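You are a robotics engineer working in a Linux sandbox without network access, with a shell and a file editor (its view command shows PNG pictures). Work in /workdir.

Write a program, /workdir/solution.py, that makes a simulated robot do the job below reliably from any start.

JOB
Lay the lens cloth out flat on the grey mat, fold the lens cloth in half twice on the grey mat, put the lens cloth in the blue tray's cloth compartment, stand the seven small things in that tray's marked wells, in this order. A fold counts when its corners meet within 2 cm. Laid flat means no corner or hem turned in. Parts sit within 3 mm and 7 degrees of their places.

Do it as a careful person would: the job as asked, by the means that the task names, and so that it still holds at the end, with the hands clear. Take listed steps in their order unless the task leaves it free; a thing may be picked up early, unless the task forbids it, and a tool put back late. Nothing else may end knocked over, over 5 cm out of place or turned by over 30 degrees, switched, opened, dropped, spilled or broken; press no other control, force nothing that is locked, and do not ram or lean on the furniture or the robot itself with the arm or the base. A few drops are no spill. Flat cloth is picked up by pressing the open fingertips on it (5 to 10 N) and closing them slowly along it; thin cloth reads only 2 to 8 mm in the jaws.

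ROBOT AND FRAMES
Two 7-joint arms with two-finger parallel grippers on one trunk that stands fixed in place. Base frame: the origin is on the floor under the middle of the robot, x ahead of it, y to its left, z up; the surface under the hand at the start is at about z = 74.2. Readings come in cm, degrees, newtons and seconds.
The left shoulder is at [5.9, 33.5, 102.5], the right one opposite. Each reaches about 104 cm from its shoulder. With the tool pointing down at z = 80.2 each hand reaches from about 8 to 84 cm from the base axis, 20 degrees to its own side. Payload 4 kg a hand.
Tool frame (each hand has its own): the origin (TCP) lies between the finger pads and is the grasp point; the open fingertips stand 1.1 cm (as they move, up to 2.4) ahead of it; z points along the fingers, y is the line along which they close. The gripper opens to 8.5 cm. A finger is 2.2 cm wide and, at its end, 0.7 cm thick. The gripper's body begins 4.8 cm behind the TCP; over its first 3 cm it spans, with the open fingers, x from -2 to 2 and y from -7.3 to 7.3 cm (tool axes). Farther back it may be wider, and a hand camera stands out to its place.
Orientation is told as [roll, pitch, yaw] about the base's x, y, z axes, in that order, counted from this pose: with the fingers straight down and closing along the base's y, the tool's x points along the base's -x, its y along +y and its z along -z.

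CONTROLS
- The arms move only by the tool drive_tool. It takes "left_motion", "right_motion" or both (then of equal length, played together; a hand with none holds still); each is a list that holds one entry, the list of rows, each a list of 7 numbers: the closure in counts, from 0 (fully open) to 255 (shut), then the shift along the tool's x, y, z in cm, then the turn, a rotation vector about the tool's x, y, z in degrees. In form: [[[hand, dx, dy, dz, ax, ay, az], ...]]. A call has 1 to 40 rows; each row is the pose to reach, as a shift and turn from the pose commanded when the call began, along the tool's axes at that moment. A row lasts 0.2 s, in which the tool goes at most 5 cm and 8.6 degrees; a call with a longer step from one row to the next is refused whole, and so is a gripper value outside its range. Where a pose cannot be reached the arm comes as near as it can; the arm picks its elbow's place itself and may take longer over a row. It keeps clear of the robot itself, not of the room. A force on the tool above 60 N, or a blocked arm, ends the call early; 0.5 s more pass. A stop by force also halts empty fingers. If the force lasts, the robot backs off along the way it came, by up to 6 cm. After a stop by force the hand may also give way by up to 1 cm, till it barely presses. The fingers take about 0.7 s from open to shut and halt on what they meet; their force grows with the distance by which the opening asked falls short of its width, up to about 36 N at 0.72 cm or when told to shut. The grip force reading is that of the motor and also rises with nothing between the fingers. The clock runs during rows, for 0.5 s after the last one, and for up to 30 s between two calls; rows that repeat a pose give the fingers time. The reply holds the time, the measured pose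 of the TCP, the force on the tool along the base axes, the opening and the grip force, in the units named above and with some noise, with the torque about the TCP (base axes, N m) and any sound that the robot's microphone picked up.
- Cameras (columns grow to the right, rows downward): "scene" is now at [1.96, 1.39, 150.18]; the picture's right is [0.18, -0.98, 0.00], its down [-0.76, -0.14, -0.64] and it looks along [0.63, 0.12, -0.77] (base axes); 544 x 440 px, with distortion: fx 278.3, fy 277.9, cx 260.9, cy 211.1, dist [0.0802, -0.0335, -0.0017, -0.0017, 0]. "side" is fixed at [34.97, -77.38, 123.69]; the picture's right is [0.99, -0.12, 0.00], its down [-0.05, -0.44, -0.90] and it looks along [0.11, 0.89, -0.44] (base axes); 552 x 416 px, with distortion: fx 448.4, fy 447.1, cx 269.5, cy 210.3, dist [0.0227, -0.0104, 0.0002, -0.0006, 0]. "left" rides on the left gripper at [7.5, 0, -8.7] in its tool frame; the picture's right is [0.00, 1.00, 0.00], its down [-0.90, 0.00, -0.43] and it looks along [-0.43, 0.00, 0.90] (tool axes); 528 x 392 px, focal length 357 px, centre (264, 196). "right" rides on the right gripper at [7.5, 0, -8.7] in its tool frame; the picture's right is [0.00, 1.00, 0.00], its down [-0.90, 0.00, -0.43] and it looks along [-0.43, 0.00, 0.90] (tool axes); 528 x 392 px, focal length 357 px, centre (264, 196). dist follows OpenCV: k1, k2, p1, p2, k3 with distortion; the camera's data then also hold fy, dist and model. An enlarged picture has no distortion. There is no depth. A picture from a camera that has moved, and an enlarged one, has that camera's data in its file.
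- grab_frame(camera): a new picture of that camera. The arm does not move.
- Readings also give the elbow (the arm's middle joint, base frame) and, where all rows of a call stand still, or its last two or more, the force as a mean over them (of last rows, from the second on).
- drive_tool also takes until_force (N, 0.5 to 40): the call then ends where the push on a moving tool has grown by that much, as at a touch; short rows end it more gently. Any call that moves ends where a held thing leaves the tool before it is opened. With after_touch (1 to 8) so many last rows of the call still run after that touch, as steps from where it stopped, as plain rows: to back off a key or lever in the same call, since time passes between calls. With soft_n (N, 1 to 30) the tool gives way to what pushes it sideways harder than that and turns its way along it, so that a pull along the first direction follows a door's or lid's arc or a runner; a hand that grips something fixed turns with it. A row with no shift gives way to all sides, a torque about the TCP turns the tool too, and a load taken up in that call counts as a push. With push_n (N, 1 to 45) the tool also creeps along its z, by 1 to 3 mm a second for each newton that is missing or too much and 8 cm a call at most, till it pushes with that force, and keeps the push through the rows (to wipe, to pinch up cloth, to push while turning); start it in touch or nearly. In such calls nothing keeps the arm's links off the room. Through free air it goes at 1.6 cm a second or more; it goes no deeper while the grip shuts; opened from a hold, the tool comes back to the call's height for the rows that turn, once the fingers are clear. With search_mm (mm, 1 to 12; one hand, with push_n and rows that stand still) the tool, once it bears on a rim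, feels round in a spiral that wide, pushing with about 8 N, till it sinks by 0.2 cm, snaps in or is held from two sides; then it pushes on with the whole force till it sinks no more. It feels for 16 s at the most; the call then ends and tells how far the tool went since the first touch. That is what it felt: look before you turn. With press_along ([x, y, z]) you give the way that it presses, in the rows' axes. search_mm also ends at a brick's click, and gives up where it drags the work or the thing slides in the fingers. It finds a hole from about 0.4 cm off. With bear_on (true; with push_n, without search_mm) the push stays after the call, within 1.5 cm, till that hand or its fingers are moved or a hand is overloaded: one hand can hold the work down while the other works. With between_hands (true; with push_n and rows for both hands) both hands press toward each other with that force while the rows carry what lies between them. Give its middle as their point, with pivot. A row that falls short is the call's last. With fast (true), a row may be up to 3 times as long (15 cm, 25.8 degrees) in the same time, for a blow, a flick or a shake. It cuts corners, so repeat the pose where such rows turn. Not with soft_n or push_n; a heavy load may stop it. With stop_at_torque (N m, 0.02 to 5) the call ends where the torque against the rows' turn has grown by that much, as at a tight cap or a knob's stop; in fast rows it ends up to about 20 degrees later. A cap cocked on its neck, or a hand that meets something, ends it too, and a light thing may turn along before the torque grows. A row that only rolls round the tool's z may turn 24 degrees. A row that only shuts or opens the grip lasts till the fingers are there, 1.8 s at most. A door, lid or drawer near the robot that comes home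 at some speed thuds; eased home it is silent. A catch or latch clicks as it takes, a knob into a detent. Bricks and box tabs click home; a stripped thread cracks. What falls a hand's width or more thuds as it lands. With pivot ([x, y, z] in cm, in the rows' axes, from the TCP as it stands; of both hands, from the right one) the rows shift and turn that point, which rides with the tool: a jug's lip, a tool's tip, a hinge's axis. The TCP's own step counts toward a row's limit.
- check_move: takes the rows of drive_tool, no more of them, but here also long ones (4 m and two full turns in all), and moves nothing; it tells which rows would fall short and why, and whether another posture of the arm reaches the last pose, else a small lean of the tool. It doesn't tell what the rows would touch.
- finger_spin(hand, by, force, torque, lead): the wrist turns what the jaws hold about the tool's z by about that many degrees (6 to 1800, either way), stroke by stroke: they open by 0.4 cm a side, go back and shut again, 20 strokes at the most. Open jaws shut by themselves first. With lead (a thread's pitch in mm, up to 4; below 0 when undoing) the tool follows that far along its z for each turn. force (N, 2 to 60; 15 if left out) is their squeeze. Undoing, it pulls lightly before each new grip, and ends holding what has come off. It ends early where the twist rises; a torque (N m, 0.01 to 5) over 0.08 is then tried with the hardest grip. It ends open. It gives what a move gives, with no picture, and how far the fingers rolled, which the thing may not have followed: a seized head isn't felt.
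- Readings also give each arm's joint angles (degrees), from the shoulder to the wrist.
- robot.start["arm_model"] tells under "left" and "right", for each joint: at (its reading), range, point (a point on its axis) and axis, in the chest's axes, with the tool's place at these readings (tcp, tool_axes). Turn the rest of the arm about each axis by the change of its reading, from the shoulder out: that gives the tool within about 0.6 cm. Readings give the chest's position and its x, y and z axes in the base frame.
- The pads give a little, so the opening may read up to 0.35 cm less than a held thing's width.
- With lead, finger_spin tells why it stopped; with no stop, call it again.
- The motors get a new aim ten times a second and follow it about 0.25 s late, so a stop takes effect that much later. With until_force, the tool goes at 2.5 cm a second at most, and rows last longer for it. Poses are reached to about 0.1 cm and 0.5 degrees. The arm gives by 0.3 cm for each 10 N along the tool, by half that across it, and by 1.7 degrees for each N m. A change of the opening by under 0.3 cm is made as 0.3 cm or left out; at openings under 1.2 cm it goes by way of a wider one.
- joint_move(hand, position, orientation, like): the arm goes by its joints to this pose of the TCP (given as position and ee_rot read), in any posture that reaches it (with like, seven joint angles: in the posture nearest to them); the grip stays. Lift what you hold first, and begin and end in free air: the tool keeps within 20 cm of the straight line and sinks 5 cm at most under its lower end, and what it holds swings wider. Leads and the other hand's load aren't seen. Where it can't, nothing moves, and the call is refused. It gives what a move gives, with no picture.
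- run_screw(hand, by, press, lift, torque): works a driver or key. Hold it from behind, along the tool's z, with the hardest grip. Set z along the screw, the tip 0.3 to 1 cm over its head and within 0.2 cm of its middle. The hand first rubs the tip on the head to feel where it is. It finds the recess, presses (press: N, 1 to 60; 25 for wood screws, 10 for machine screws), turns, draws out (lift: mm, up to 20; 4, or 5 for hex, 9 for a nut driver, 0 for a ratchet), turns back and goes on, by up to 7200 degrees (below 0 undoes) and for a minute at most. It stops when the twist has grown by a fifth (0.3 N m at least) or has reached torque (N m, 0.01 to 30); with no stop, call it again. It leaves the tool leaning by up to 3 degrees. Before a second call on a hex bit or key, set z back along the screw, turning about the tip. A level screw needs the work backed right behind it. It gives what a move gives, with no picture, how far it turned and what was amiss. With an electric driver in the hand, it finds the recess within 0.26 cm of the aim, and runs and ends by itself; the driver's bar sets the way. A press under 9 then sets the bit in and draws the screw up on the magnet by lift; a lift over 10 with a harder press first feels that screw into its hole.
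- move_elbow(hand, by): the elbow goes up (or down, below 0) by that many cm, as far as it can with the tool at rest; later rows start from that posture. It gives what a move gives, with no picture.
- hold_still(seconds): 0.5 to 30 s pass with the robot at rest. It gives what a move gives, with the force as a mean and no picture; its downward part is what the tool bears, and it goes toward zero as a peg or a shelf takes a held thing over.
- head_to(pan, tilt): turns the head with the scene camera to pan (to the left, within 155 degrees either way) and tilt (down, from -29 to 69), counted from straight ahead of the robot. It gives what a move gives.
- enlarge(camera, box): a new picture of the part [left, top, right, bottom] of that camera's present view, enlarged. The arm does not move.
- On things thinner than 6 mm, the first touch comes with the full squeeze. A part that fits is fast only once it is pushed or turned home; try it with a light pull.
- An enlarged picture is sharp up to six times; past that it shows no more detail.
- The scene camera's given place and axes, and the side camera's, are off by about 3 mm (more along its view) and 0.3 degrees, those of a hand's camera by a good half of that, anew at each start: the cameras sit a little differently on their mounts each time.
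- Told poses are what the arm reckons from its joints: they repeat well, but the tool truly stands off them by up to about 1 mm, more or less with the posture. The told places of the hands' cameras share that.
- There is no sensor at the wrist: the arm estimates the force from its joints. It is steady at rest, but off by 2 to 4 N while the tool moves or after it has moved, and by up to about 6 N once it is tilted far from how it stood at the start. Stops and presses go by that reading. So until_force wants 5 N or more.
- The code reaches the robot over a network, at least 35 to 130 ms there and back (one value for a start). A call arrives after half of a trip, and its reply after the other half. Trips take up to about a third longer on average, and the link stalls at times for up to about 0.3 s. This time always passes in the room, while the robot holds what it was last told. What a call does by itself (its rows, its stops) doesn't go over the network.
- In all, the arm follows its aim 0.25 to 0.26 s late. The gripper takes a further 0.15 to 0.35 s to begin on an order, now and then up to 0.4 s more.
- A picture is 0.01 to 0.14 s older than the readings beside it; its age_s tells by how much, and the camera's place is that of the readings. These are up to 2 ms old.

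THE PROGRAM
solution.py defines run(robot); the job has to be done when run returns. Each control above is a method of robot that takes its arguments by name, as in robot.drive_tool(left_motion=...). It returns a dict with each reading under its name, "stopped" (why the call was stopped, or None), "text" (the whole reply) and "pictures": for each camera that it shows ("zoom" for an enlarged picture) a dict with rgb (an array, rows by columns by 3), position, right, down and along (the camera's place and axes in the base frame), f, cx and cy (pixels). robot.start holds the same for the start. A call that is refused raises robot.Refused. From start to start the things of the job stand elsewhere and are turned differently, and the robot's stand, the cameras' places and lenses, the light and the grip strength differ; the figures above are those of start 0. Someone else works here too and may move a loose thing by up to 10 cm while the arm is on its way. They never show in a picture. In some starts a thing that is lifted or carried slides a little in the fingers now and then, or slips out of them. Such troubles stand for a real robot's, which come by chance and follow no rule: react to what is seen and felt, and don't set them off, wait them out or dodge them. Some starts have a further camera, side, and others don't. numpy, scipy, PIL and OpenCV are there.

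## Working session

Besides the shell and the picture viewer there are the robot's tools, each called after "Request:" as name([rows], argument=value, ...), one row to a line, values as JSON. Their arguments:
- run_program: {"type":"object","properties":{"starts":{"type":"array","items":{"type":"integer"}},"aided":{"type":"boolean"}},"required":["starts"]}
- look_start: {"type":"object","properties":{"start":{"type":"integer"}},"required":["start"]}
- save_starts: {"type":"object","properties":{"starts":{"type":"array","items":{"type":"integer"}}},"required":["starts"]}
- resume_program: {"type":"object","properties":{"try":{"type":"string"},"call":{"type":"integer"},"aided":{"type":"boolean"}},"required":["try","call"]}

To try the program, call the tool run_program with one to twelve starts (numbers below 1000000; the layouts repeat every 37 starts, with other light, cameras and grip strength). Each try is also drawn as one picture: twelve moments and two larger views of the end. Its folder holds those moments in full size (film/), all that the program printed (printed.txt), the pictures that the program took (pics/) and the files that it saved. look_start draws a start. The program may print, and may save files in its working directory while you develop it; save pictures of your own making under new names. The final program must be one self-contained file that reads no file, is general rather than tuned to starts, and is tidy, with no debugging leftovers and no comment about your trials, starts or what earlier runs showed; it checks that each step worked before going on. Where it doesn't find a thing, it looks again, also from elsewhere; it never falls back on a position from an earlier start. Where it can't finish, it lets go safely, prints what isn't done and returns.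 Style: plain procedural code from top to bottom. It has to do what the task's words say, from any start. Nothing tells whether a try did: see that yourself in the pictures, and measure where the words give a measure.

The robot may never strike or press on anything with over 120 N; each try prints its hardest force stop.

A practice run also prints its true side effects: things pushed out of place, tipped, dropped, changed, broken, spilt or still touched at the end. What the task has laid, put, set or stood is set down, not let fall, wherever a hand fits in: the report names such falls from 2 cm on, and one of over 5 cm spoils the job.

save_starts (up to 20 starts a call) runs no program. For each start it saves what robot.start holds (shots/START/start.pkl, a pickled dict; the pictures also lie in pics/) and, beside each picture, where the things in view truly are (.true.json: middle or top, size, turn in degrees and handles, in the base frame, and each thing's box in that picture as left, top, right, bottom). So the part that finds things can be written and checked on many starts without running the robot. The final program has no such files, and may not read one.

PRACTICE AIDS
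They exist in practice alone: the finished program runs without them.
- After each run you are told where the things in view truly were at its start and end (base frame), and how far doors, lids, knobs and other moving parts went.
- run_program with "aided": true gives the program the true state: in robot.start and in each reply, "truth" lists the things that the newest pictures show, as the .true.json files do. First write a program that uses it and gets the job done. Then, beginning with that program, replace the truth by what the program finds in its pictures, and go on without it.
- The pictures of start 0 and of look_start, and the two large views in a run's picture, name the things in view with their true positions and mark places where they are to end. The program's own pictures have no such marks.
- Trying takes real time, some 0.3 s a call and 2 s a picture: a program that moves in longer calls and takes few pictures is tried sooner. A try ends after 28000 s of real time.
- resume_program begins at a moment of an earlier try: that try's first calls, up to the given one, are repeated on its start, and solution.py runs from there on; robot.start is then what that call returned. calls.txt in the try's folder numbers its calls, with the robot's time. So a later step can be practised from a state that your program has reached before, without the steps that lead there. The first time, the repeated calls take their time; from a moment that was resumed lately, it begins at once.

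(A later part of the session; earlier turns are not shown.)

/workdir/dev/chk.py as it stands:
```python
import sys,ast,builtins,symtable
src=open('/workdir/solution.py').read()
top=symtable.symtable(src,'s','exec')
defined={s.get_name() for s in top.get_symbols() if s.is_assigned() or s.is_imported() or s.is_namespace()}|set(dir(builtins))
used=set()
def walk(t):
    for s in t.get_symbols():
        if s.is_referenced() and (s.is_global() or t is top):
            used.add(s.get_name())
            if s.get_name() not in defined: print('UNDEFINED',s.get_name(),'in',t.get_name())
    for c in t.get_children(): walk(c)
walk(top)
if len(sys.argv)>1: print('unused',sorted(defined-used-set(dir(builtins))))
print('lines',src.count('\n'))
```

```bash
cd /workdir; wc -l dev/*.py | tail -80; cat dev/mk.sh; cat dev/base.py dev/cam.py dev/bench.py
```

```text
    12 dev/e30.py
    12 dev/e31.py
    10 dev/e32.py
     6 dev/e33.py
     6 dev/e34.py
     4 dev/e35.py
     8 dev/e36.py
     5 dev/e37.py
     6 dev/e38.py
    10 dev/e39.py
    84 dev/e4.py
     8 dev/e40.py
     9 dev/e41.py
    10 dev/e42.py
     7 dev/e43.py
    19 dev/e44.py
    14 dev/e45.py
     7 dev/e46.py
     7 dev/e47.py
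     9 dev/e48.py
    25 dev/e49.py
    25 dev/e5.py
    88 dev/e50.py
    82 dev/e51.py
    42 dev/e52.py
    47 dev/e53.py
    17 dev/e54.py
    41 dev/e6.py
    39 dev/e7.py
    42 dev/e8.py
    32 dev/e9.py
    24 dev/ecommon.py
    11 dev/ehead.py
    34 dev/fake.py
    29 dev/fl.py
    22 dev/fl2.py
   229 dev/fold.py
   122 dev/fold_041.py
    87 dev/fold_060.py
   163 dev/fold_067.py
   199 dev/fold_069.py
   284 dev/fold_071.py
   137 dev/fold_old.py
    13 dev/fs.py
     4 dev/lib.py
    55 dev/main.py
     9 dev/ms.py
    13 dev/reach2.py
    11 dev/replay.py
    17 dev/rs.py
    15 dev/rt.py
    21 dev/s1.py
    11 dev/s2.py
     9 dev/s3.py
    40 dev/s4.py
    64 dev/s5.py
     8 dev/s6.py
   291 dev/see.py
    20 dev/sheet.py
     6 dev/sheet2.py
     6 dev/ss.py
    17 dev/t_act.py
    39 dev/t_apex.py
    23 dev/t_col.py
    18 dev/t_f2.py
    25 dev/t_see.py
    13 dev/t_see2.py
    20 dev/t_see3.py
    30 dev/t_skew.py
    13 dev/t_well.py
    26 dev/t_well2.py
   217 dev/things.py
     8 dev/tobs.py
     9 dev/truths.py
    11 dev/vs.py
     7 dev/vv.py
    27 dev/x0.py
    56 dev/x1.py
    32 dev/x2.py
  5708 total
cd /workdir; F=""; for f in "$@"; do F="$F dev/$f.py"; done; cat dev/base.py dev/cam.py dev/bench.py $F > solution.py; python3 dev/chk.py
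import itertools
import math
import re

import cv2
import numpy as np
from scipy import ndimage, optimize
from scipy.spatial.transform import Rotation as Rot

HANDS = ("left", "right")
CAMERAS = ("left", "right", "scene")
OTHER = {"left": "right", "right": "left"}
SIDE = {"left": 1, "right": -1}
SHOULDER = {"left": np.array([6.0, 33.0, 102.5]), "right": np.array([6.0, -33.0, 102.5])}
UPPER_ARM, FOREARM, WRIST_TO_TCP = 42.08, 31.43, 30.95
ARM_SPAN = (25.0, 71.0)
WRIST_SWING = 160.0
FULL_OPENING = 8.53
TABLE_TOP = 74.0
MAT_TOP = 74.2
MAT_HALF = 19.0
WHITE_OVER_MAT = np.array([2.22, 2.14, 1.99])
CLOTH_SIDE = 30.0
CELL = 0.2
PINCH_OPENING = 5.5
UP = np.array([0.0, 0.0, 1.0])
S = {}


# ---------------------------------------------------------------- geometry

def vec(*parts):
    return np.concatenate([np.ravel(p) for p in parts]).astype(float)


def norm(v):
    return float(np.linalg.norm(v))


def unit(v):
    return np.asarray(v, float) / (norm(v) + 1e-12)


def heading(v):
    return math.degrees(math.atan2(v[1], v[0]))


def toward(degrees):
    return vec(math.cos(math.radians(degrees)), math.sin(math.radians(degrees)))


def left_of(v):
    return vec(-v[1], v[0])


def wrap(degrees, period=360.0):
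    return (degrees + period / 2) % period - period / 2


def tool_axes(yaw, lean=(0.0, 0.0)):
    """Tool axes for a yaw and a lean (a level vector in degrees: where the fingers point)."""
    tilt = Rot.from_rotvec([lean[1], -lean[0], 0.0], degrees=True)
    return (tilt * Rot.from_euler("z", yaw, degrees=True)).as_matrix() @ np.diag([-1.0, 1.0, -1.0])


def angle_between(a, b):
    return math.degrees(math.acos(np.clip((np.trace(a.T @ b) - 1) / 2, -1, 1)))


# ---------------------------------------------------------------- arms

def note(reply):
    S["now"] = reply
    return reply


def pos(hand):
    return vec(S["now"][hand + "_position"])


def axes(hand):
    return Rot.from_euler("xyz", S["now"][hand + "_ee_rot"], degrees=True).as_matrix() @ tool_axes(0)


def width(hand):
    return S["now"][hand + "_grip_width"]


def bearing(hand, p):
    return heading(p[:2] - SHOULDER[hand][:2])


def attitude(hand):
    """Present yaw (unwound as the wrist joint stands) and lean."""
    R = axes(hand)
    lean = unit(R[:2, 2]) * math.degrees(math.acos(np.clip(-R[2, 2], -1, 1)))
    yaw = heading(-(tool_axes(0) @ tool_axes(0, lean).T @ R)[:, 0])
    wrist = S["now"][hand + "_joint angles"][6]
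    expected = bearing(hand, pos(hand)) - 180 + (wrist if hand == "right" else -wrist)
    return expected + wrap(yaw - expected), lean


def wrist_yaw(hand, p, yaw):
    """The same yaw, unwound into the wrist's range at p."""
    middle = bearing(hand, p) - 180
    return middle + wrap(yaw - middle)


def swing(hand, p, yaw):
    """How far the wrist is turned from the middle of its range."""
    return yaw - bearing(hand, p) + 180


def wrist_place(p, lean):
    a = math.radians(norm(lean))
    return p - WRIST_TO_TCP * vec(math.sin(a) * unit(lean), -math.cos(a))


def arm_points(hand, p, lean):
    """Points along the forearm and the hand, with the elbow up."""
    wrist = wrist_place(p, lean_to_reach(hand, p, lean))
    out, span = unit(wrist - SHOULDER[hand]), norm(wrist - SHOULDER[hand])
    along = (UPPER_ARM ** 2 - FOREARM ** 2 + span ** 2) / (2 * span)
    elbow = SHOULDER[hand] + along * out + math.sqrt(max(UPPER_ARM ** 2 - along ** 2, 0)) * unit(UP - out[2] * out)
    return np.r_[np.linspace(elbow, wrist, 8), np.linspace(wrist, 0.75 * p + 0.25 * wrist, 8)]


def arms_apart(plans):
    """The least distance between the two arms' middle lines at their planned places on the bench."""
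    a, b = (arm_points(h, vec(plans[h]["xy"], 76.5), plans[h]["lean"]) for h in HANDS)
    return np.linalg.norm(a[:, None] - b, axis=-1).min()


def overreach(hand, p, lean):
    """By how much the wrist would be too far from the shoulder (above 0) or too near it (below 0)."""
    span = norm(wrist_place(p, lean) - SHOULDER[hand])
    return span - np.clip(span, *ARM_SPAN)


def lean_to_reach(hand, p, lean=(0.0, 0.0)):
    """The lean, with as much more of it to or from the shoulder as the arm needs to get to p."""
    lean = vec(lean)
    sign = np.sign(overreach(hand, p, lean))
    if not sign:
        return lean
    out, least, most = sign * toward(bearing(hand, p)), 0.0, max(80 - norm(lean), 1.0)
    for _ in range(11):
        more = (least + most) / 2
        least, most = (more, most) if sign * overreach(hand, p, lean + more * out) > 0 else (least, more)
    return lean + most * out


def counts(opening):
    return float(np.clip(255 * (1 - opening / FULL_OPENING), 0, 255))


def play(paths, **options):
    """Plays rows given per hand as (position, axes, opening) in the base frame."""
    first, total = 0, len(next(iter(paths.values())))
    while first < total:
        gap = max(max(norm(path[first][0] - pos(h)) / 4.7, angle_between(path[first][1], axes(h)) / 8.2)
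                  for h, path in paths.items())
        lead = min(int(gap), 20)
        motions = {}
        for hand, path in paths.items():
            p0, R0 = pos(hand), axes(hand)
            rows = [vec(counts(g), R0.T @ (p - p0), Rot.from_matrix(R0.T @ R).as_rotvec(degrees=True))
                    for p, R, g in path[first:first + 40 - lead]]
            rows = [vec(rows[0][0], rows[0][1:] * (k + 1) / (lead + 1)) for k in range(lead)] + rows
            motions[hand + "_motion"] = [[row.tolist() for row in rows]]
            S["opening"][hand] = FULL_OPENING * (1 - rows[-1][0] / 255)
        stopped = note(S["robot"].drive_tool(**motions, **options))["stopped"] or ""
        if stopped and "left the tool" not in stopped:
            return stopped
        row = re.search(r"row (\d+)", stopped)
        first += max(int(row.group(1)) - lead, 1) if row else 40 - lead
    return None


def move(routes, step=4.5, turn=7.8, rest=0, **options):
    """Moves hands together through waypoints: dicts with any of p, yaw, lean, opening, step."""
    at = {h: dict(zip(("yaw", "lean"), attitude(h)), p=pos(h), opening=S["opening"][h]) for h in routes}
    paths = {h: [] for h in routes}

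    def between(h, a, b, t):
        p = a["p"] + t * (b["p"] - a["p"])
        lean = lean_to_reach(h, p, a["lean"] + t * (b["lean"] - a["lean"]))
        return p, tool_axes(a["yaw"] + t * (b["yaw"] - a["yaw"]), lean), b["opening"]

    for ways in zip(*routes.values()):
        to = {h: {**at[h], "step": step, **way} for h, way in zip(routes, ways)}
        ts = np.linspace(0, 1, 41)
        effort = np.zeros(40)
        for h in routes:
            to[h]["p"], to[h]["lean"] = vec(to[h]["p"]), vec(to[h]["lean"])
            poses = [between(h, at[h], to[h], t) for t in ts]
            effort = np.maximum(effort, [max(norm(b[0] - a[0]) / to[h]["step"], angle_between(a[1], b[1]) / turn, 1e-6)
                                         for a, b in zip(poses, poses[1:])])
        done = vec(0, np.cumsum(effort))
        for t in np.interp(np.linspace(0, done[-1], math.ceil(done[-1]) + 1)[1:], done, ts):
            for h in routes:
                paths[h].append(between(h, at[h], to[h], t))
        at = to
    return play({h: path + [path[-1]] * rest for h, path in paths.items()}, **options)


def go(hand, *ways, **options):
    return move({hand: ways}, **options)


def begin(robot):
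    S.update(robot=robot, now=robot.start, opening={h: FULL_OPENING for h in HANDS},
             eye=vec(robot.start["pictures"]["scene"]["position"][:2]), gaze=vec(0, 0), mount=np.zeros(6),
             white={camera: 200.0 for camera in CAMERAS}, loose=[], stowed=[])


def settle_posture(hand, p, yaw):
    """Goes by the joints to an upright, elbow-up posture."""
    side = 1 if hand == "right" else -1
    b = bearing(hand, p)
    like = [side * b, 20, 0, 85, 0, 75, side * wrap(yaw - b + 180)]
    try:
        note(S["robot"].joint_move(hand=hand, position=p.tolist(), orientation=[0, 0, wrap(yaw)], like=like))
    except S["robot"].Refused:
        note(S["robot"].move_elbow(hand=hand, by=20))


def tip_ahead(opening):
    """How far the fingertips stand ahead of the TCP."""
    return 2.4 - 5.7 * (0.9945 - math.sqrt(1 - (opening / 11.4 - 0.1045) ** 2))


def gripper_gap(p, R, opening, balls):
    """The least gap between the gripper at a pose and balls given as rows of x, y, z, radius."""
    if not len(balls):
        return 99.0
    half = opening / 2
    boxes = np.array([[-1.1, 1.1, half + 0.8, -2.0, 2.4], [-1.9, 1.9, min(half + 3.2, 7.3), -4.8, -1.5],
                      [-2.0, 2.0, 7.3, -7.8, -4.8], [-4.5, 4.5, 4.5, -35.0, -7.8], [0.0, 9.2, 2.5, -11.0, -7.0]])
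    x, y, z = ((balls[:, :3] - p) @ R).T[:, :, None]
    outside = np.maximum([np.maximum(boxes[:, 0] - x, x - boxes[:, 1]), abs(y) - boxes[:, 2],
                          np.maximum(boxes[:, 3] - z, z - boxes[:, 4])], 0)
    return float((np.linalg.norm(outside, axis=0) - balls[:, 3:]).min())


# ---------------------------------------------------------------- cameras

def lens(pic):
    K = np.array([[pic["f"], 0, pic["cx"]], [0, pic.get("fy", pic["f"]), pic["cy"]], [0, 0, 1.0]])
    return K, np.asarray(pic.get("dist", np.zeros(5)), float)


def frame_of(pic):
    return np.array([pic["right"], pic["down"], pic["along"]], float)


def project(pic, points):
    """Pixel places (column, row) of points in the base frame."""
    q = (np.asarray(points, float) - pic["position"]) @ frame_of(pic).T
    depth = np.maximum(q[..., 2], 1e-3)
    x, y = q[..., 0] / depth, q[..., 1] / depth
    K, (k1, k2, p1, p2, k3) = lens(pic)
    r2 = np.minimum(x * x + y * y, 2.0)
    radial = 1 + r2 * (k1 + r2 * (k2 + r2 * k3))
    x, y = x * radial + 2 * p1 * x * y + p2 * (r2 + 2 * x * x), y * radial + p1 * (r2 + 2 * y * y) + 2 * p2 * x * y
    return np.stack([K[0, 0] * x + K[0, 2] - 0.5, K[1, 1] * y + K[1, 2] - 0.5], -1)


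def rays(pic, pixels):
    pixels = np.asarray(pixels, float)
    flat = cv2.undistortPoints(pixels.reshape(-1, 1, 2) + 0.5, *lens(pic)).reshape(-1, 2)
    d = np.c_[flat, np.ones(len(flat))] @ frame_of(pic)
    return (d / np.linalg.norm(d, axis=1, keepdims=True)).reshape(pixels.shape[:-1] + (3,))


def on_level(pic, pixels, z):
    """Where the pixels' rays meet the height z."""
    d = rays(pic, pixels)
    return (pic["position"] + d * (z - pic["position"][2]) / np.minimum(d[..., 2:], -1e-3))[..., :2]


def level_grid(centre, half, z, cell):
    """Points of a level square, laid out as seen from above with x up and y to the left."""
    steps = np.arange(half, -half - cell / 2, -cell)
    x, y = np.meshgrid(centre[0] + steps, centre[1] + steps, indexing="ij")
    return np.stack([x, y, np.full_like(x, z)], -1)


def sample(pic, image, points, outside=0):
    uv = project(pic, points).astype(np.float32)
    return cv2.remap(image, uv[..., 0], uv[..., 1], cv2.INTER_LINEAR, borderValue=outside)


def remounted(pic, mount):
    """The picture with its camera shifted (cm) and turned (degrees) along the camera's own axes."""
    frame = frame_of(pic)
    right, down, along = Rot.from_rotvec(mount[3:], degrees=True).as_matrix().T @ frame
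    return {**pic, "position": pic["position"] + mount[:3] @ frame, "right": right, "down": down, "along": along}


def corrected(pic, camera):
    """The picture with its camera's true place and with "tone": its colours as shares of the table's white."""
    tone = (pic["rgb"] / S["white"][camera]).astype(np.float32)
    return {**remounted(pic, S["mount"] * (camera == "scene")), "tone": tone}


def photo(camera):
    return corrected(S["robot"].grab_frame(camera=camera)["pictures"][camera], camera)


def zoom(camera, pic, points):
    """An enlarged picture that holds the given points; pic is the camera's present whole view."""
    size = vec(pic["rgb"].shape[1::-1])
    uv = project(pic, np.reshape(points, (-1, 3)))
    half = min(max(np.ptp(uv, axis=0) / size), 1.0) * size / 2
    middle = np.clip((uv.min(0) + uv.max(0)) / 2, half, size - half)
    reply = S["robot"].enlarge(camera=camera, box=vec(middle - half, middle + half).tolist())
    return corrected(reply["pictures"]["zoom"], camera)


def pinkness(pic):
    r, g, b = np.moveaxis(cv2.GaussianBlur(pic["tone"], (0, 0), 0.8), -1, 0)
    return np.minimum((r - g) / 0.34, (b - g) / 0.11) / (r + 0.05)


def largest(mask):
    """The largest connected part of a mask, without its specks."""
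    labels, count = ndimage.label(ndimage.binary_opening(mask, np.ones((2, 2))))
    return labels == 1 + np.argmax(np.bincount(labels.ravel(), minlength=2)[1:])


# ---------------------------------------------------------------- the bench

def on_bench(x, y):
    """Base place of a point given from the mat's middle: x away from the robot, y to its left."""
    return S["mat"] + x * toward(S["yaw"]) + y * toward(S["yaw"] + 90)


def from_bench(p):
    d = np.asarray(p)[..., :2] - S["mat"]
    return np.stack([d @ toward(S["yaw"]), d @ toward(S["yaw"] + 90)], -1)


def rough_mat(pic):
    """Middle and turn of the dark square within a light border, or None."""
    grid = level_grid((50, -15), 80, MAT_TOP, 0.5)
    rgb = sample(pic, pic["rgb"], grid).astype(np.float32)
    white = np.percentile(rgb.min(-1), 95)
    light = (rgb.min(-1) > 0.65 * white).astype(np.float32)
    grey = ((rgb.max(-1) < 0.6 * white) & (rgb.min(-1) > 0.6 * rgb.max(-1))).astype(np.float32)
    offsets = level_grid((0, 0), 31, 0, 0.5)[..., :2]
    best = (0.0, None, None)
    for yaw in range(-45, 45, 3):
        out = np.maximum(abs(offsets @ toward(yaw)), abs(offsets @ toward(yaw + 90))) - MAT_HALF
        inside, border = (out < -0.5).astype(np.float32), ((out > 0.5) & (out < 2.5)).astype(np.float32)
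        score = cv2.filter2D(grey, -1, inside / inside.sum()) * cv2.filter2D(light, -1, border / border.sum())
        if score.max() > best[0]:
            best = (score.max(), grid[np.unravel_index(score.argmax(), score.shape)][:2], yaw)
    return best[1:] if best[0] > 0.4 else None


def mat_edges(pic, middle, yaw, span):
    """Points on the mat's edges in a picture, with each one's side (0 to 3)."""
    light = pic["rgb"].astype(np.float32).min(-1)
    across = np.linspace(-span, span, 61)
    points, sides = [], []
    for side in range(4):
        out = toward(yaw + 90 * side)
        for along in np.arange(-18, 18.1, 0.5):
            line = middle + along * left_of(out) + (MAT_HALF + across[:, None]) * out
            profile = sample(pic, light, np.c_[line, np.full(61, MAT_TOP)][None], np.nan)[0]
            dark, bright = profile[:6].mean(), profile[-6:].mean()
            if bright > 1.8 * dark and np.ptp(profile) < 1.25 * (bright - dark):
                share = np.clip((profile - dark) / (bright - dark), 0, 1).mean()
                points.append(middle + along * left_of(out) + (MAT_HALF + span * (1 - 2 * share)) * out)
                sides.append(side)
    return np.reshape(points, (-1, 2)), np.array(sides)


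def edge_misses(points, sides, middle, yaw):
    turn = np.radians(yaw + 90 * sides)
    return ((points - middle) * np.c_[np.cos(turn), np.sin(turn)]).sum(1) - MAT_HALF


def fit_mat(pic, middle, yaw):
    for span in (2.0, 1.0):
        points, sides = mat_edges(pic, middle, yaw, span)
        if len(points) < 80:
            return None
        fit = optimize.least_squares(lambda v: edge_misses(points, sides, v[:2], v[2]), vec(middle, yaw),
                                     loss="soft_l1", f_scale=0.1).x
        middle, yaw = fit[:2], fit[2]
    return middle, yaw


def within_reach(hand, xy, nearest, farthest):
    d = xy - SHOULDER[hand][:2]
    return SHOULDER[hand][:2] + unit(d) * np.clip(norm(d), nearest, farthest)


def parking(hand):
    aside = np.clip(40 - SIDE[hand] * S["mat"][1], 48, 60) if len(S["hands"]) > 1 else 48
    return vec(within_reach(hand, on_bench(0, aside * SIDE[hand]), 36, 56), 108)


def park(*hands):
    """Takes hands up and out of the scene camera's view of the work."""
    routes = {}
    for h in hands or S["hands"]:
        p = parking(h)
        routes[h] = [dict(p=vec(pos(h)[:2], max(pos(h)[2], 96))),
                     dict(p=p, yaw=bearing(h, p) - 180 + 60 * SIDE[h], lean=(0, 0))]
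    if move(routes):
        for h in 2 * list(routes):
            go(h, dict(p=vec(within_reach(h, pos(h)[:2], 30, norm(pos(h) - SHOULDER[h]) - 12), pos(h)[2] + 4)))
            go(h, routes[h][1])
    for h, (_, place) in routes.items():
        aside = (S["now"][h + "_elbow"] - SHOULDER[h])[:2] @ toward(bearing(h, pos(h)) + 90)
        if abs(aside) > 7 or norm(pos(h) - place["p"]) > 3:
            settle_posture(h, place["p"], place["yaw"])


def turn_head(xy):
    """Turns the head toward a place on the bench and notes its view."""
    d = vec(xy) - S["eye"]
    if norm(d - S["gaze"]) > 0.5:
        note(S["robot"].head_to(pan=heading(d), tilt=min(math.degrees(math.atan2(76, norm(d))), 68)))
    S.update(gaze=d, scene=photo("scene"))


def hand_view(hand, target, height, yaw):
    """A picture of the target from the hand's camera, that high above it."""
    p = vec(target[:2] + (7.5 - 0.27 * height) * toward(yaw), target[2] + height - 8.7)
    go(hand, dict(p=p, yaw=wrist_yaw(hand, p, yaw), lean=(0, 0), opening=FULL_OPENING), rest=2)
    return photo(hand)


def find_bench():
    """Finds the mat, clears the view and corrects the scene camera on the mat's edges."""
    for aim in (None, (50, 0), (40, -40), (40, 40)):
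        if aim:
            turn_head(aim)
        found = rough_mat(photo("scene"))
        if found:
            break
    else:
        return False
    S["mat"], turn = found
    S["yaw"] = heading(S["mat"]) + wrap(turn - heading(S["mat"]), 90)
    S["hands"] = [h for h in HANDS if norm(S["mat"] - SHOULDER[h][:2]) < 88]
    for h in S["hands"]:
        settle_posture(h, parking(h), bearing(h, parking(h)) - 180 + 60 * SIDE[h])
    turn_head(on_bench(0, 8))
    found = rough_mat(S["scene"])
    found = found and fit_mat(S["scene"], *found)
    if not found:
        return False
    S["mat"], S["yaw"] = found[0], S["yaw"] + wrap(found[1] - S["yaw"], 90)
    views = [("scene", zoom("scene", S["scene"], level_grid(S["mat"], 23, MAT_TOP, 23)))]
    for h in S["hands"]:
        corner = min((on_bench(x, 15 * SIDE[h]) for x in (-15, 15)),
                     key=lambda c: abs(norm(c - SHOULDER[h][:2]) - 46))
        go(h, dict(p=vec(corner, 102)))
        views += [(h, hand_view(h, vec(corner, MAT_TOP), 34, bearing(h, corner) + turn)) for turn in (90, -90)]
        park(h)
    calibrate(views)
    return True


def calibrate(views):
    """Notes each camera's white, and fits the mat's pose and the scene camera's mount to the mat's edges."""
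    for camera, pic in views:
        tones = sample(pic, pic["rgb"].astype(np.float32), level_grid(S["mat"], 17, MAT_TOP, 0.5), (np.nan,) * 3)
        S["white"][camera] = np.nanmedian(tones, axis=(0, 1)) * WHITE_OVER_MAT
    for span in (2.0, 0.8):
        seen = []
        for camera, pic in views:
            fixed = remounted(pic, S["mount"] * (camera == "scene"))
            points, sides = mat_edges(fixed, S["mat"], S["yaw"], span)
            if len(points):
                seen.append((camera == "scene", pic, project(fixed, np.c_[points, [MAT_TOP] * len(points)]), sides))

        def misses(v):
            return vec(*[edge_misses(on_level(remounted(pic, v[3:] * free), uv, MAT_TOP), sides, v[:2], v[2])
                         for free, pic, uv, sides in seen], v[3:])

        fit = optimize.least_squares(misses, vec(S["mat"], S["yaw"], S["mount"]), loss="soft_l1", f_scale=0.3).x
        S.update(mat=fit[:2], yaw=fit[2], mount=fit[3:])
```

```bash
cd /workdir; cat dev/cloth.py
```

```text
# ---------------------------------------------------------------- the cloth: seeing it

def cloth_in(pic, grid):
    """The cloth from above: a mask, its points, its outline and its share of the open size; None if unseen."""
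    mask = ndimage.binary_fill_holes(largest(sample(pic, pinkness(pic), grid) > 0.5))
    if mask.sum() * CELL ** 2 < 30:
        return None
    edge, points = contour_of(mask)[:, 0], grid[mask][:, :2]
    inner = ndimage.binary_erosion(mask, iterations=2).astype(np.float32)
    light = np.log(sample(pic, pic["tone"].sum(-1), grid) + 0.02)
    light = cv2.GaussianBlur(light * inner, (0, 0), 1.5) / (cv2.GaussianBlur(inner, (0, 0), 1.5) + 1e-6)
    relief = 100 * np.maximum(np.hypot(*np.gradient(light)) / CELL * inner - 0.05, 0)
    return dict(pic=pic, mask=mask, grid=grid, points=points, outline=grid[edge[:, 1], edge[:, 0], :2],
                relief=relief[mask], middle=points.mean(0), share=len(points) * CELL ** 2 / CLOTH_SIDE ** 2)


def contour_of(mask):
    return max(cv2.findContours(mask.astype(np.uint8), cv2.RETR_EXTERNAL, cv2.CHAIN_APPROX_NONE)[0], key=len)


def see_cloth():
    """Clears the view and looks for the cloth from the head."""
    park()
    grid = level_grid(on_bench(5, 0), 65, MAT_TOP, 0.5)
    for aim in ((0, 8), (0, 40), (0, -30), (30, 0)):
        turn_head(on_bench(*aim))
        mask = largest(sample(S["scene"], pinkness(S["scene"]), grid) > 0.5)
        if mask.sum() > 200:
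            low, high = grid[mask].min(0) - 3, grid[mask].max(0) + 3
            pic = zoom("scene", S["scene"], [vec(x, y, MAT_TOP) for x in (low[0], high[0]) for y in (low[1], high[1])])
            return cloth_in(pic, level_grid((low + high) / 2, max(high - low) / 2 + 1, MAT_TOP + 0.2, CELL))
    return None


def cloth_tips(cloth):
    """Tips of the outline: their place, the direction into the cloth, their angle and how creased they look."""
    outline, points, tips = cloth["outline"], cloth["points"], []
    near = [points[np.linalg.norm(points - p, axis=1) < 4.5] for p in outline]
    angles = np.array([len(n) for n in near]) * CELL ** 2 / (math.pi * 4.5 ** 2) * 360
    for k in np.argsort(angles):
        if angles[k] < 140 and all(norm(outline[k] - t["p"]) > 6 for t in tips):
            creased = cloth["relief"][np.linalg.norm(points - outline[k], axis=1) < 8].mean()
            tips.append(dict(p=outline[k], inward=unit(near[k].mean(0) - outline[k]), angle=angles[k], creased=creased))
    return tips


def frame_round(cloth):
    """The corners of the least rectangle round the cloth, keyed by their signs along the bench's x and y."""
    corners = cv2.boxPoints(cv2.minAreaRect(cloth["outline"].astype(np.float32))).astype(float)
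    local = from_bench(corners)
    local -= local.mean(0)
    first = np.argmax(local.sum(1))
    order = np.argsort([(heading(q) - heading(local[first]) + 1) % 360 for q in local])
    return dict(zip(((1, 1), (-1, 1), (-1, -1), (1, -1)), corners[order]))


def corner_gaps(cloth):
    """How far the outline stays from each corner of its frame; a corner that is sharp is granted a little."""
    frame, gaps = frame_round(cloth), {}
    for (x, y), corner in frame.items():
        apart = np.linalg.norm(cloth["outline"] - corner, axis=1)
        near = cloth["outline"][apart < apart.min() + 6] @ np.c_[unit(corner - frame[-x, y]), unit(corner - frame[x, -y])]
        gaps[x, y] = max(apart.min() - 0.35 * (near.max(0).sum() - near.sum(1).max() < 1.35), 0)
    return gaps


def frame_size(cloth):
    c = frame_round(cloth)
    return vec(norm(c[1, 1] - c[-1, 1]), norm(c[1, 1] - c[1, -1]))


def side_middle(frame, side):
    return np.mean([c for k, c in frame.items() if np.dot(k, side) > 0], axis=0)


def side_flaws(cloth, side):
    """How creased the cloth looks along one side, and how much is missing at that side's corners."""
    frame = frame_round(cloth)
    middle = side_middle(frame, side)
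    strip = (middle - cloth["points"]) @ unit(middle - cloth["middle"]) < 6
    return cloth["relief"][strip].mean() + sum(gap for k, gap in corner_gaps(cloth).items() if np.dot(k, side) > 0)


def is_flat(cloth):
    return cloth["share"] > 0.945 and min(frame_size(cloth)) > 29.1 and max(corner_gaps(cloth).values()) < 1.3


# ---------------------------------------------------------------- the cloth: handling it

def press_height(opening, lean):
    """The TCP's height when the fingertips rest on the cloth."""
    a = math.radians(norm(lean))
    return MAT_TOP + 0.13 + tip_ahead(opening) * math.cos(a) + 1.0 * math.sin(a)


def corner_pose(spot, lean, opening):
    """The TCP's place when the lower corners of the leaning fingertips touch the cloth at spot."""
    a = math.radians(norm(lean))
    return vec(spot + (1.05 * math.cos(a) - tip_ahead(opening) * math.sin(a)) * unit(lean), press_height(opening, lean))


def plan_pinch(hand, xy, closing, partner=None, turn=0.0, aside=0.0):
    """A pose to pinch at xy, closing near the given heading, with the wrist tilted aside from the partner hand."""
    p, plans = vec(xy, 76.5), []
    for off in (0, 15, -15, 30, -30, 45, -45, 60, -60, 75, -75, 90):
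        for flip in (0, 180):
            yaw = wrist_yaw(hand, p, closing + off - 90 + flip)
            wanted = aside and aside * toward(yaw) @ unit(partner - xy)
            leans = [a * toward(yaw) for a in sorted(range(-40, 41, 2), key=lambda a: abs(a - wanted))]
            lean = next((a for a in leans if not overreach(hand, p + 2 * UP, a)), None)
            if lean is None or abs(swing(hand, p, yaw)) > WRIST_SWING:
                continue
            cost = abs(off) + 1.5 * norm(lean - wanted * toward(yaw)) + aside + max(abs(swing(hand, p, yaw + turn)) - 135, 0)
            cost += 200 * max(1 - gripper_gap(p, tool_axes(yaw, lean), PINCH_OPENING, obstacles()), 0)
            cost += 100 * max(-21.3 - from_bench(xy)[0], 0)
            if partner is not None and toward(yaw) @ unit(partner - xy) < -0.3:
                cost += 30 + 10 * max(27 - norm(partner - xy), 0)
            plans.append(dict(xy=xy, yaw=yaw, lean=lean, cost=cost))
    return min(plans, key=lambda plan: plan["cost"], default=dict(cost=1e4))


def hover(plans, opening):
    """Brings the hands from above to just over their planned places."""
    move({h: [dict(p=vec(pos(h)[:2], max(pos(h)[2], 92))),
              dict(p=vec(plan["xy"], 92), yaw=plan["yaw"], lean=plan["lean"], opening=opening)]
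          for h, plan in plans.items()})
    move({h: [dict(p=vec(plan["xy"], 78.5), lean=plan["lean"])] for h, plan in plans.items()}, rest=1)


def pinch(plans, opening=PINCH_OPENING):
    """Presses the open fingertips on the cloth, shuts them and lifts a little; tells which hands hold it."""
    hover(plans, opening)
    move({h: [dict(p=vec(plan["xy"], press_height(opening, plan["lean"]) + 0.1), step=1)] for h, plan in plans.items()})
    play({h: [(pos(h), axes(h), g) for g in (opening,) * 4 + (0,)] for h in plans}, push_n=8)
    move({h: [dict(p=pos(h) + 3 * UP, step=1.5)] for h in plans}, rest=2)
    return holding(plans)


def holding(hands):
    return [h for h in hands if width(h) > 0.06]


def let_go(hands):
    """Lowers the hands to the mat, opens them and lifts them clear."""
    move({h: [dict(p=vec(pos(h)[:2], 77.5), step=2)] for h in hands})
    move({h: [dict(opening=4)] for h in hands}, rest=3)
    move({h: [dict(p=pos(h) + 10 * UP, step=3)] for h in hands})


def easy_yaw(hand, p, yaw):
    """The nearest yaw that the wrist can keep at p."""
    turned = swing(hand, p, yaw)
    return yaw - turned + np.clip(turned, -WRIST_SWING, WRIST_SWING)


def lay(ends, way, path):
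    """Lays the hanging cloth down along way; path holds (distance short of each hand's end, height) pairs."""
    def stop(h, back, z):
        p = vec(ends[h] - back * way, z)
        return dict(p=p, step=2.5, lean=(0, 0), yaw=easy_yaw(h, p, attitude(h)[0]))

    move({h: [stop(h, *path[0])] for h in ends}, rest=3)
    move({h: [stop(h, *point) for point in path[1:]] for h in ends})
    let_go(ends)


def lay_with_one(hand):
    """Lifts the cloth right off the bench with one hand and draws it out slantwise over the mat."""
    here = from_bench(pos(hand))
    stops = [vec(on_bench(here[0] + 2, here[1] - 4 * np.sign(here[1])), 88), vec(on_bench(0.7 * here[0], 0), 106)]
    go(hand, *[dict(p=p, step=3, lean=(0, 0), yaw=easy_yaw(hand, p, attitude(hand)[0])) for p in stops])
    way = toward(S["yaw"] + 50)
    lay({hand: S["mat"] + 17 * way}, way, ((42, 118), (40, 110), (31, 99), (19, 88), (8, 80), (0, 77.5)))
    return -way


def lay_with_two(plans, turn, way, end):
    """Lifts the cloth by two pinches, swings them square to the bench, stretches it and lays it down."""
    middle, line = (pos("left") + pos("right"))[:2] / 2, (pos("left") - pos("right"))[:2]
    span, across = norm(line) - 1, toward(S["yaw"] + 90)
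    routes = {h: [] for h in HANDS}
    for t in np.linspace(0, 1, 6):
        for h in HANDS:
            xy = middle + t * (S["mat"] - middle) + SIDE[h] * span / 2 * toward(heading(line) + t * turn)
            p = vec(xy, 97 + 11 * min(2 * t, 1))
            routes[h].append(dict(p=p, step=3, lean=(0, 0), yaw=easy_yaw(h, p, plans[h]["yaw"] + t * turn)))
    move(routes, rest=2)
    if len(holding(HANDS)) == 2:
        move({h: [dict(p=vec(S["mat"] + SIDE[h] * min(span + 12, 35) / 2 * across, 108), step=0.5)] for h in HANDS},
             until_force=5)
        span = norm(pos("left") - pos("right")) - 0.6
    ends = {h: on_bench(way * end, SIDE[h] * min(span, 32) / 2) for h in HANDS}
    lay(ends, way * toward(S["yaw"]), ((38, 105), (36, 100), (27, 92), (16, 84), (7, 79), (0, 77.5)))
    return -way * toward(S["yaw"])


def plan_press(hand, xy, partner, shift):
    """A pose to press shut fingertips on the cloth at xy and to draw them along by shift."""
    places = [vec(xy, 76.7), vec(xy + shift, 76.7)]

    def cost(yaw):
        gap = min(gripper_gap(p, tool_axes(yaw, lean_to_reach(hand, p)), 0, obstacles()) for p in places)
        turned = max(abs(swing(hand, p, yaw)) for p in places)
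        return abs(wrap(yaw - heading(partner - xy))) + 200 * max(1 - gap, 0) + 9 * max(turned - 150, 0)

    yaw = min((wrist_yaw(hand, places[0], heading(partner - xy) + off) for off in range(-90, 91, 30)), key=cost)
    lean = max((lean_to_reach(hand, p + 2 * UP) for p in places), key=norm)
    return dict(xy=xy - 2.4 * np.radians(lean), yaw=yaw, lean=lean, shift=shift, cost=cost(yaw) + 2 * norm(lean))


def drag(spots, shifts):
    """Presses both hands' shut fingertips on the cloth and draws it along the mat."""
    options = [{h: plan_press(h, spots[k], spots[1 - k], shifts[k]) for k, h in enumerate(pair)}
               for pair in (HANDS, HANDS[::-1])]
    plans = min(options, key=lambda plans: sum(p["cost"] for p in plans.values()) + 30 * max(21 - arms_apart(plans), 0))
    hover(plans, 0)
    for h in HANDS:
        go(h, dict(p=pos(h) - 4 * UP, step=0.5), until_force=5)
    move({h: [dict(p=pos(h) - 0.1 * UP), dict(p=pos(h) + vec(plan["shift"], -0.1), step=1)] for h, plan in plans.items()})
    move({h: [dict(p=pos(h) + 10 * UP)] for h in HANDS})


def stroke(hand, xy, shift, z):
    """Draws the shut fingertips from xy by shift, at the height z."""
    plan = plan_press(hand, xy, xy + toward(bearing(hand, xy) - 90 * SIDE[hand]), shift)
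    p = vec(plan["xy"], z + np.abs(tool_axes(plan["yaw"], plan["lean"])[2]) @ (1.0, 0.65, tip_ahead(0)))
    end = p + vec(shift, 0)
    rise(hand, 88)
    go(hand, dict(p=vec(p[:2], 88), yaw=plan["yaw"], lean=plan["lean"], opening=0), dict(p=p + 2 * UP, step=3), rest=1)
    go(hand, dict(p=p + 0.6 * UP, step=1), dict(p=p, step=0.3), dict(p=p), dict(p=end, step=0.6), dict(p=end),
       dict(p=end + 2 * UP, step=1), dict(p=vec(end[:2], 88)))


def ears_of(cloth):
    """The corners that are turned in: where each belongs, the way there from the outline, and how creased it looks."""
    frame, gaps, ears = frame_round(cloth), corner_gaps(cloth), {}
    short = np.maximum(CLOTH_SIDE - 0.5 - frame_size(cloth), 0)
    worst = [max((1, -1), key=lambda sign: side_flaws(cloth, sign * axis)) for axis in np.eye(2)]
    for (x, y), corner in frame.items():
        more = short * (vec(x, y) == worst) @ np.array([unit(corner - frame[-x, y]), unit(corner - frame[x, -y])])
        gap = corner + more - cloth["outline"][np.argmin(np.linalg.norm(cloth["outline"] - corner, axis=1))]
        creased = cloth["relief"][np.linalg.norm(cloth["points"] - corner, axis=1) < gaps[x, y] + norm(gap) + 2].mean()
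        if (gaps[x, y] >= 1.3 or norm(more) > 1.5) and norm(gap) < 8:
            ears[x, y] = dict(corner=corner + more, gap=gap, creased=creased)
    return ears


def brush_out(cloth, corner, gap):
    """Holds the cloth down with one hand while the other brushes out what lies folded on top at a corner."""
    way = unit(unit(gap) + 0.5 * unit(corner - cloth["middle"]))
    start = spot_inside(cloth, corner - 2 * gap - 2 * way, 1.5)
    end = on_bench(*np.clip(from_bench(corner - 0.5 * unit(corner - cloth["middle"])), (-20, -18.5), (22, 17.5)))
    drag([start, spot_inside(cloth, start - 22 * way, 2)], [end - start, vec(0, 0)])


def drag_side(cloth, side, least):
    """Draws one side (a sign along the bench's x or y) outward to its place on the mat, and by least at any rate."""
    frame = frame_round(cloth)
    keys = [k for k in frame if np.dot(k, side) > 0]
    spots = [spot_inside(cloth, frame[k], 1.2) for k in keys]
    out = np.mean([from_bench(frame[k]) @ side for k in keys])
    reach = min(max(CLOTH_SIDE / 2, out + least), MAT_HALF + (2 if side[0] else 0.5))
    goals = [on_bench(*(reach * vec(side) + (CLOTH_SIDE / 2 + 0.2) * (vec(k) - side))) for k in keys]
    shifts = [goal - frame[k] for k, goal in zip(keys, goals)]
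    line = unit(spots[0] - spots[1])
    sideways = (shifts[0] + shifts[1]) / 2 @ line
    drag(spots, [s - (sideways - np.clip(sideways, -0.3 * least, 0.3 * least)) * line for s in shifts])


def spot_inside(cloth, corner, margin):
    """The point nearest to corner that lies that far inside the outline, and not at the table's edge."""
    inner = cloth["grid"][ndimage.distance_transform_edt(cloth["mask"]) * CELL > margin][:, :2]
    return inner[np.argmin(np.linalg.norm(inner - corner, axis=1) + 99 * (from_bench(inner)[:, 0] < -20.5))]


# ---------------------------------------------------------------- the cloth: laying it out flat

def times_held(held, xy):
    """In how many rounds on end the part of the cloth at xy was pinched; held lists places and counts."""
    return max([times for place, times in held if norm(place - xy) < 9], default=0)


def plan_two(cloth, trailing, attempt, held):
    """The best two tips to take, one of them on the side that trailed: the ends of a hem if one shows."""
    pairs, options = list(itertools.permutations(cloth_tips(cloth), 2)), []
    last = (cloth["outline"] @ trailing).max()
    widest = max(pairs, key=lambda pair: norm(pair[0]["p"] - pair[1]["p"]), default=())
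    diagonal = [t["p"] for t in widest if norm(widest[0]["p"] - widest[1]["p"]) > 34]
    for a, b in pairs:
        line = a["p"] - b["p"]
        length, turn = norm(line), wrap(S["yaw"] + 90 - heading(line))
        behind = sorted(last - t["p"] @ trailing for t in (a, b))
        if length < 20 or abs(turn) > 105 or behind[0] > (5 if cloth["share"] < 0.6 else 40):
            continue
        body = left_of(unit(line)) * np.sign((cloth["middle"] - a["p"]) @ left_of(line))
        hem = ((cloth["outline"] - a["p"]) @ body).min() > (-5 if diagonal else -3.3) and length < 33.5
        grips = {}
        for h, tip in (("left", a), ("right", b)):
            xy = tip["p"] + (3.1, 3.7, 2.7)[attempt % 3] * tip["inward"]
            closing = heading(body) + (0, 0, 90)[attempt % 3] + (0 if hem else 45)
            apex = all(norm(tip["p"] - p) > 9 for p in diagonal) if diagonal else last - tip["p"] @ trailing < 5
            if hem and apex and (0.36 if diagonal else 0.42) < cloth["share"] < 0.58 and tip["angle"] > 68 and length > 23.5:
                xy, closing = xy + 5 * tip["inward"], heading(tip["inward"]) + 90
            elif hem and cloth["share"] > 0.6 and (length < 27.5 or tip["creased"] > 4):
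                xy = xy + 2 * body
            grips[h] = (xy, closing)
        for aside in (0, 20):
            plans = {h: plan_pinch(h, *grips[h], grips[OTHER[h]][0], turn, aside) for h in HANDS}
            cost = sum(plan["cost"] for plan in plans.values()) / 8
            if cost < 30 and arms_apart(plans) > 16.5 and norm(grips["left"][0] - grips["right"][0]) > 14:
                cost += sum(t["angle"] / 25 + min(t["creased"], 12) / 2 for t in (a, b)) + abs(turn) / 20
                cost += sum(6 * max(times_held(held, t["p"]) - 1, 0) for t in (a, b))
                cost += behind[0] / 2 + behind[1] / 4 + (1.5 * abs(length - 30) - 25 if hem else abs(length - 33))
                way = -1 if hem and toward(heading(body) + turn) @ toward(S["yaw"]) > 0 else 1
                end = 17 if hem else np.clip(60 - norm(S["mat"]), 4, 12)
                options.append(dict(plans=plans, turn=turn, way=way, end=end, cost=cost))
                break
    return min(options, key=lambda option: option["cost"], default=None)


def plan_one(cloth, pull, attempt):
    """A hand and a pinch near the end of the cloth that lies farthest along pull."""
    options = []
    for tip in cloth_tips(cloth):
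        for inset in (3.2, 4.5, 6.5):
            xy = tip["p"] + (inset + attempt % 3 * 0.6) * tip["inward"]
            for h in S["hands"]:
                plan = plan_pinch(h, xy, heading(tip["inward"]) + (45, -45, 90)[attempt % 3])
                cost = plan["cost"] / 8 + inset - (tip["p"] - cloth["middle"]) @ pull + tip["angle"] / 20
                options.append((cost + norm(xy - SHOULDER[h][:2]) / 10, h, plan))
    return min(options, key=lambda option: option[0])[1:]


def is_in_place(cloth):
    frame = frame_round(cloth)
    turn = wrap(heading(frame[1, 1] - frame[-1, 1]) - S["yaw"])
    return abs(turn) < 6 and abs(from_bench(np.array(list(frame.values())))).max() < MAT_HALF - 0.8


def best_drag(cloth, tried, ahead):
    """The side to draw outward, and how far: away from what is tucked in, or to bring a flat cloth into place."""
    short, off, options = CLOTH_SIDE - 0.3 - frame_size(cloth), from_bench(cloth["middle"]), []
    for side in ((1, 0), (-1, 0), (0, 1), (0, -1)):
        missing, flaws = max(np.abs(side) @ short, 0), side_flaws(cloth, -vec(side))
        if is_flat(cloth):
            options.append((-off @ side, side, 1.0))
        elif side not in tried and (missing > 0.5 or max(corner_gaps(cloth).values()) > 1.3 and flaws > 2.5):
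            if missing < 2 or flaws > 2.5 or side[0] * ahead > 0 or side[1]:
                options.append((2 * missing + min(flaws, 6) / 2 + 2 * side[0] * ahead, side, 2 * missing + 3))
    return max(options)[1:] if options else None


def smooth_out(cloth, trailing):
    """Brushes out the corners of a nearly open cloth, and draws it along, which rolls out what is tucked under it."""
    tried, brushed, ahead = [], {}, trailing @ toward(S["yaw"])
    for _ in range(13):
        if is_flat(cloth) and is_in_place(cloth):
            break
        before, pull = cloth["share"], best_drag(cloth, tried, ahead)
        ears = {k: ear for k, ear in ears_of(cloth).items() if norm(ear["gap"]) < brushed.get(k, 9) - 0.5
                and (not pull or not ahead and ear["creased"] > 1.7 and min(frame_size(cloth)) > 28.5)}
        if ears:
            worst = max(ears, key=lambda k: ears[k]["creased"])
            brushed[worst] = norm(ears[worst]["gap"])
            brush_out(cloth, ears[worst]["corner"], ears[worst]["gap"])
        elif pull:
            drag_side(cloth, vec(pull[0]), pull[1])
            tried, ahead = tried + [pull[0]], ahead * (not pull[0][0])
        else:
            break
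        cloth = see_cloth()
        if cloth is None or cloth["share"] < 0.68:
            break
        if cloth["share"] > before + 0.015:
            tried = tried[-1:]
    return cloth


def lay_flat():
    """Works the cloth open until it lies flat and square on the mat; gives its last view, or None."""
    best, attempt, missed, held, trailing = 0.0, 0, False, [], toward(S["yaw"] + 155)
    for turn in range(24):
        cloth = see_cloth()
        if cloth and cloth["share"] > 0.68 and max(frame_size(cloth)) < 33 and not missed:
            cloth = smooth_out(cloth, trailing)
        if cloth is None or is_flat(cloth) and is_in_place(cloth):
            return cloth
        attempt, best = (0, cloth["share"]) if cloth["share"] > best + 0.02 else (attempt + 1, best)
        aside = from_bench(cloth["middle"])[1]
        two = abs(aside) < 15 and (turn or cloth["share"] > 0.33) and plan_two(cloth, trailing, attempt, held)
        pull = unit(S["mat"] - cloth["middle"]) if aside > 15 else toward(S["yaw"] + 135) if aside < -15 else trailing
        plans = two["plans"] if two else dict([plan_one(cloth, pull, attempt)])
        missed = len(pinch(plans)) < len(plans)
        if missed:
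            let_go(plans)
        else:
            trailing = lay_with_two(plans, two["turn"], two["way"], two["end"]) if two else lay_with_one(*plans)
        held = [(pos(h)[:2], times_held(held, plan["xy"]) + 1) for h, plan in plans.items()]
    return None
```

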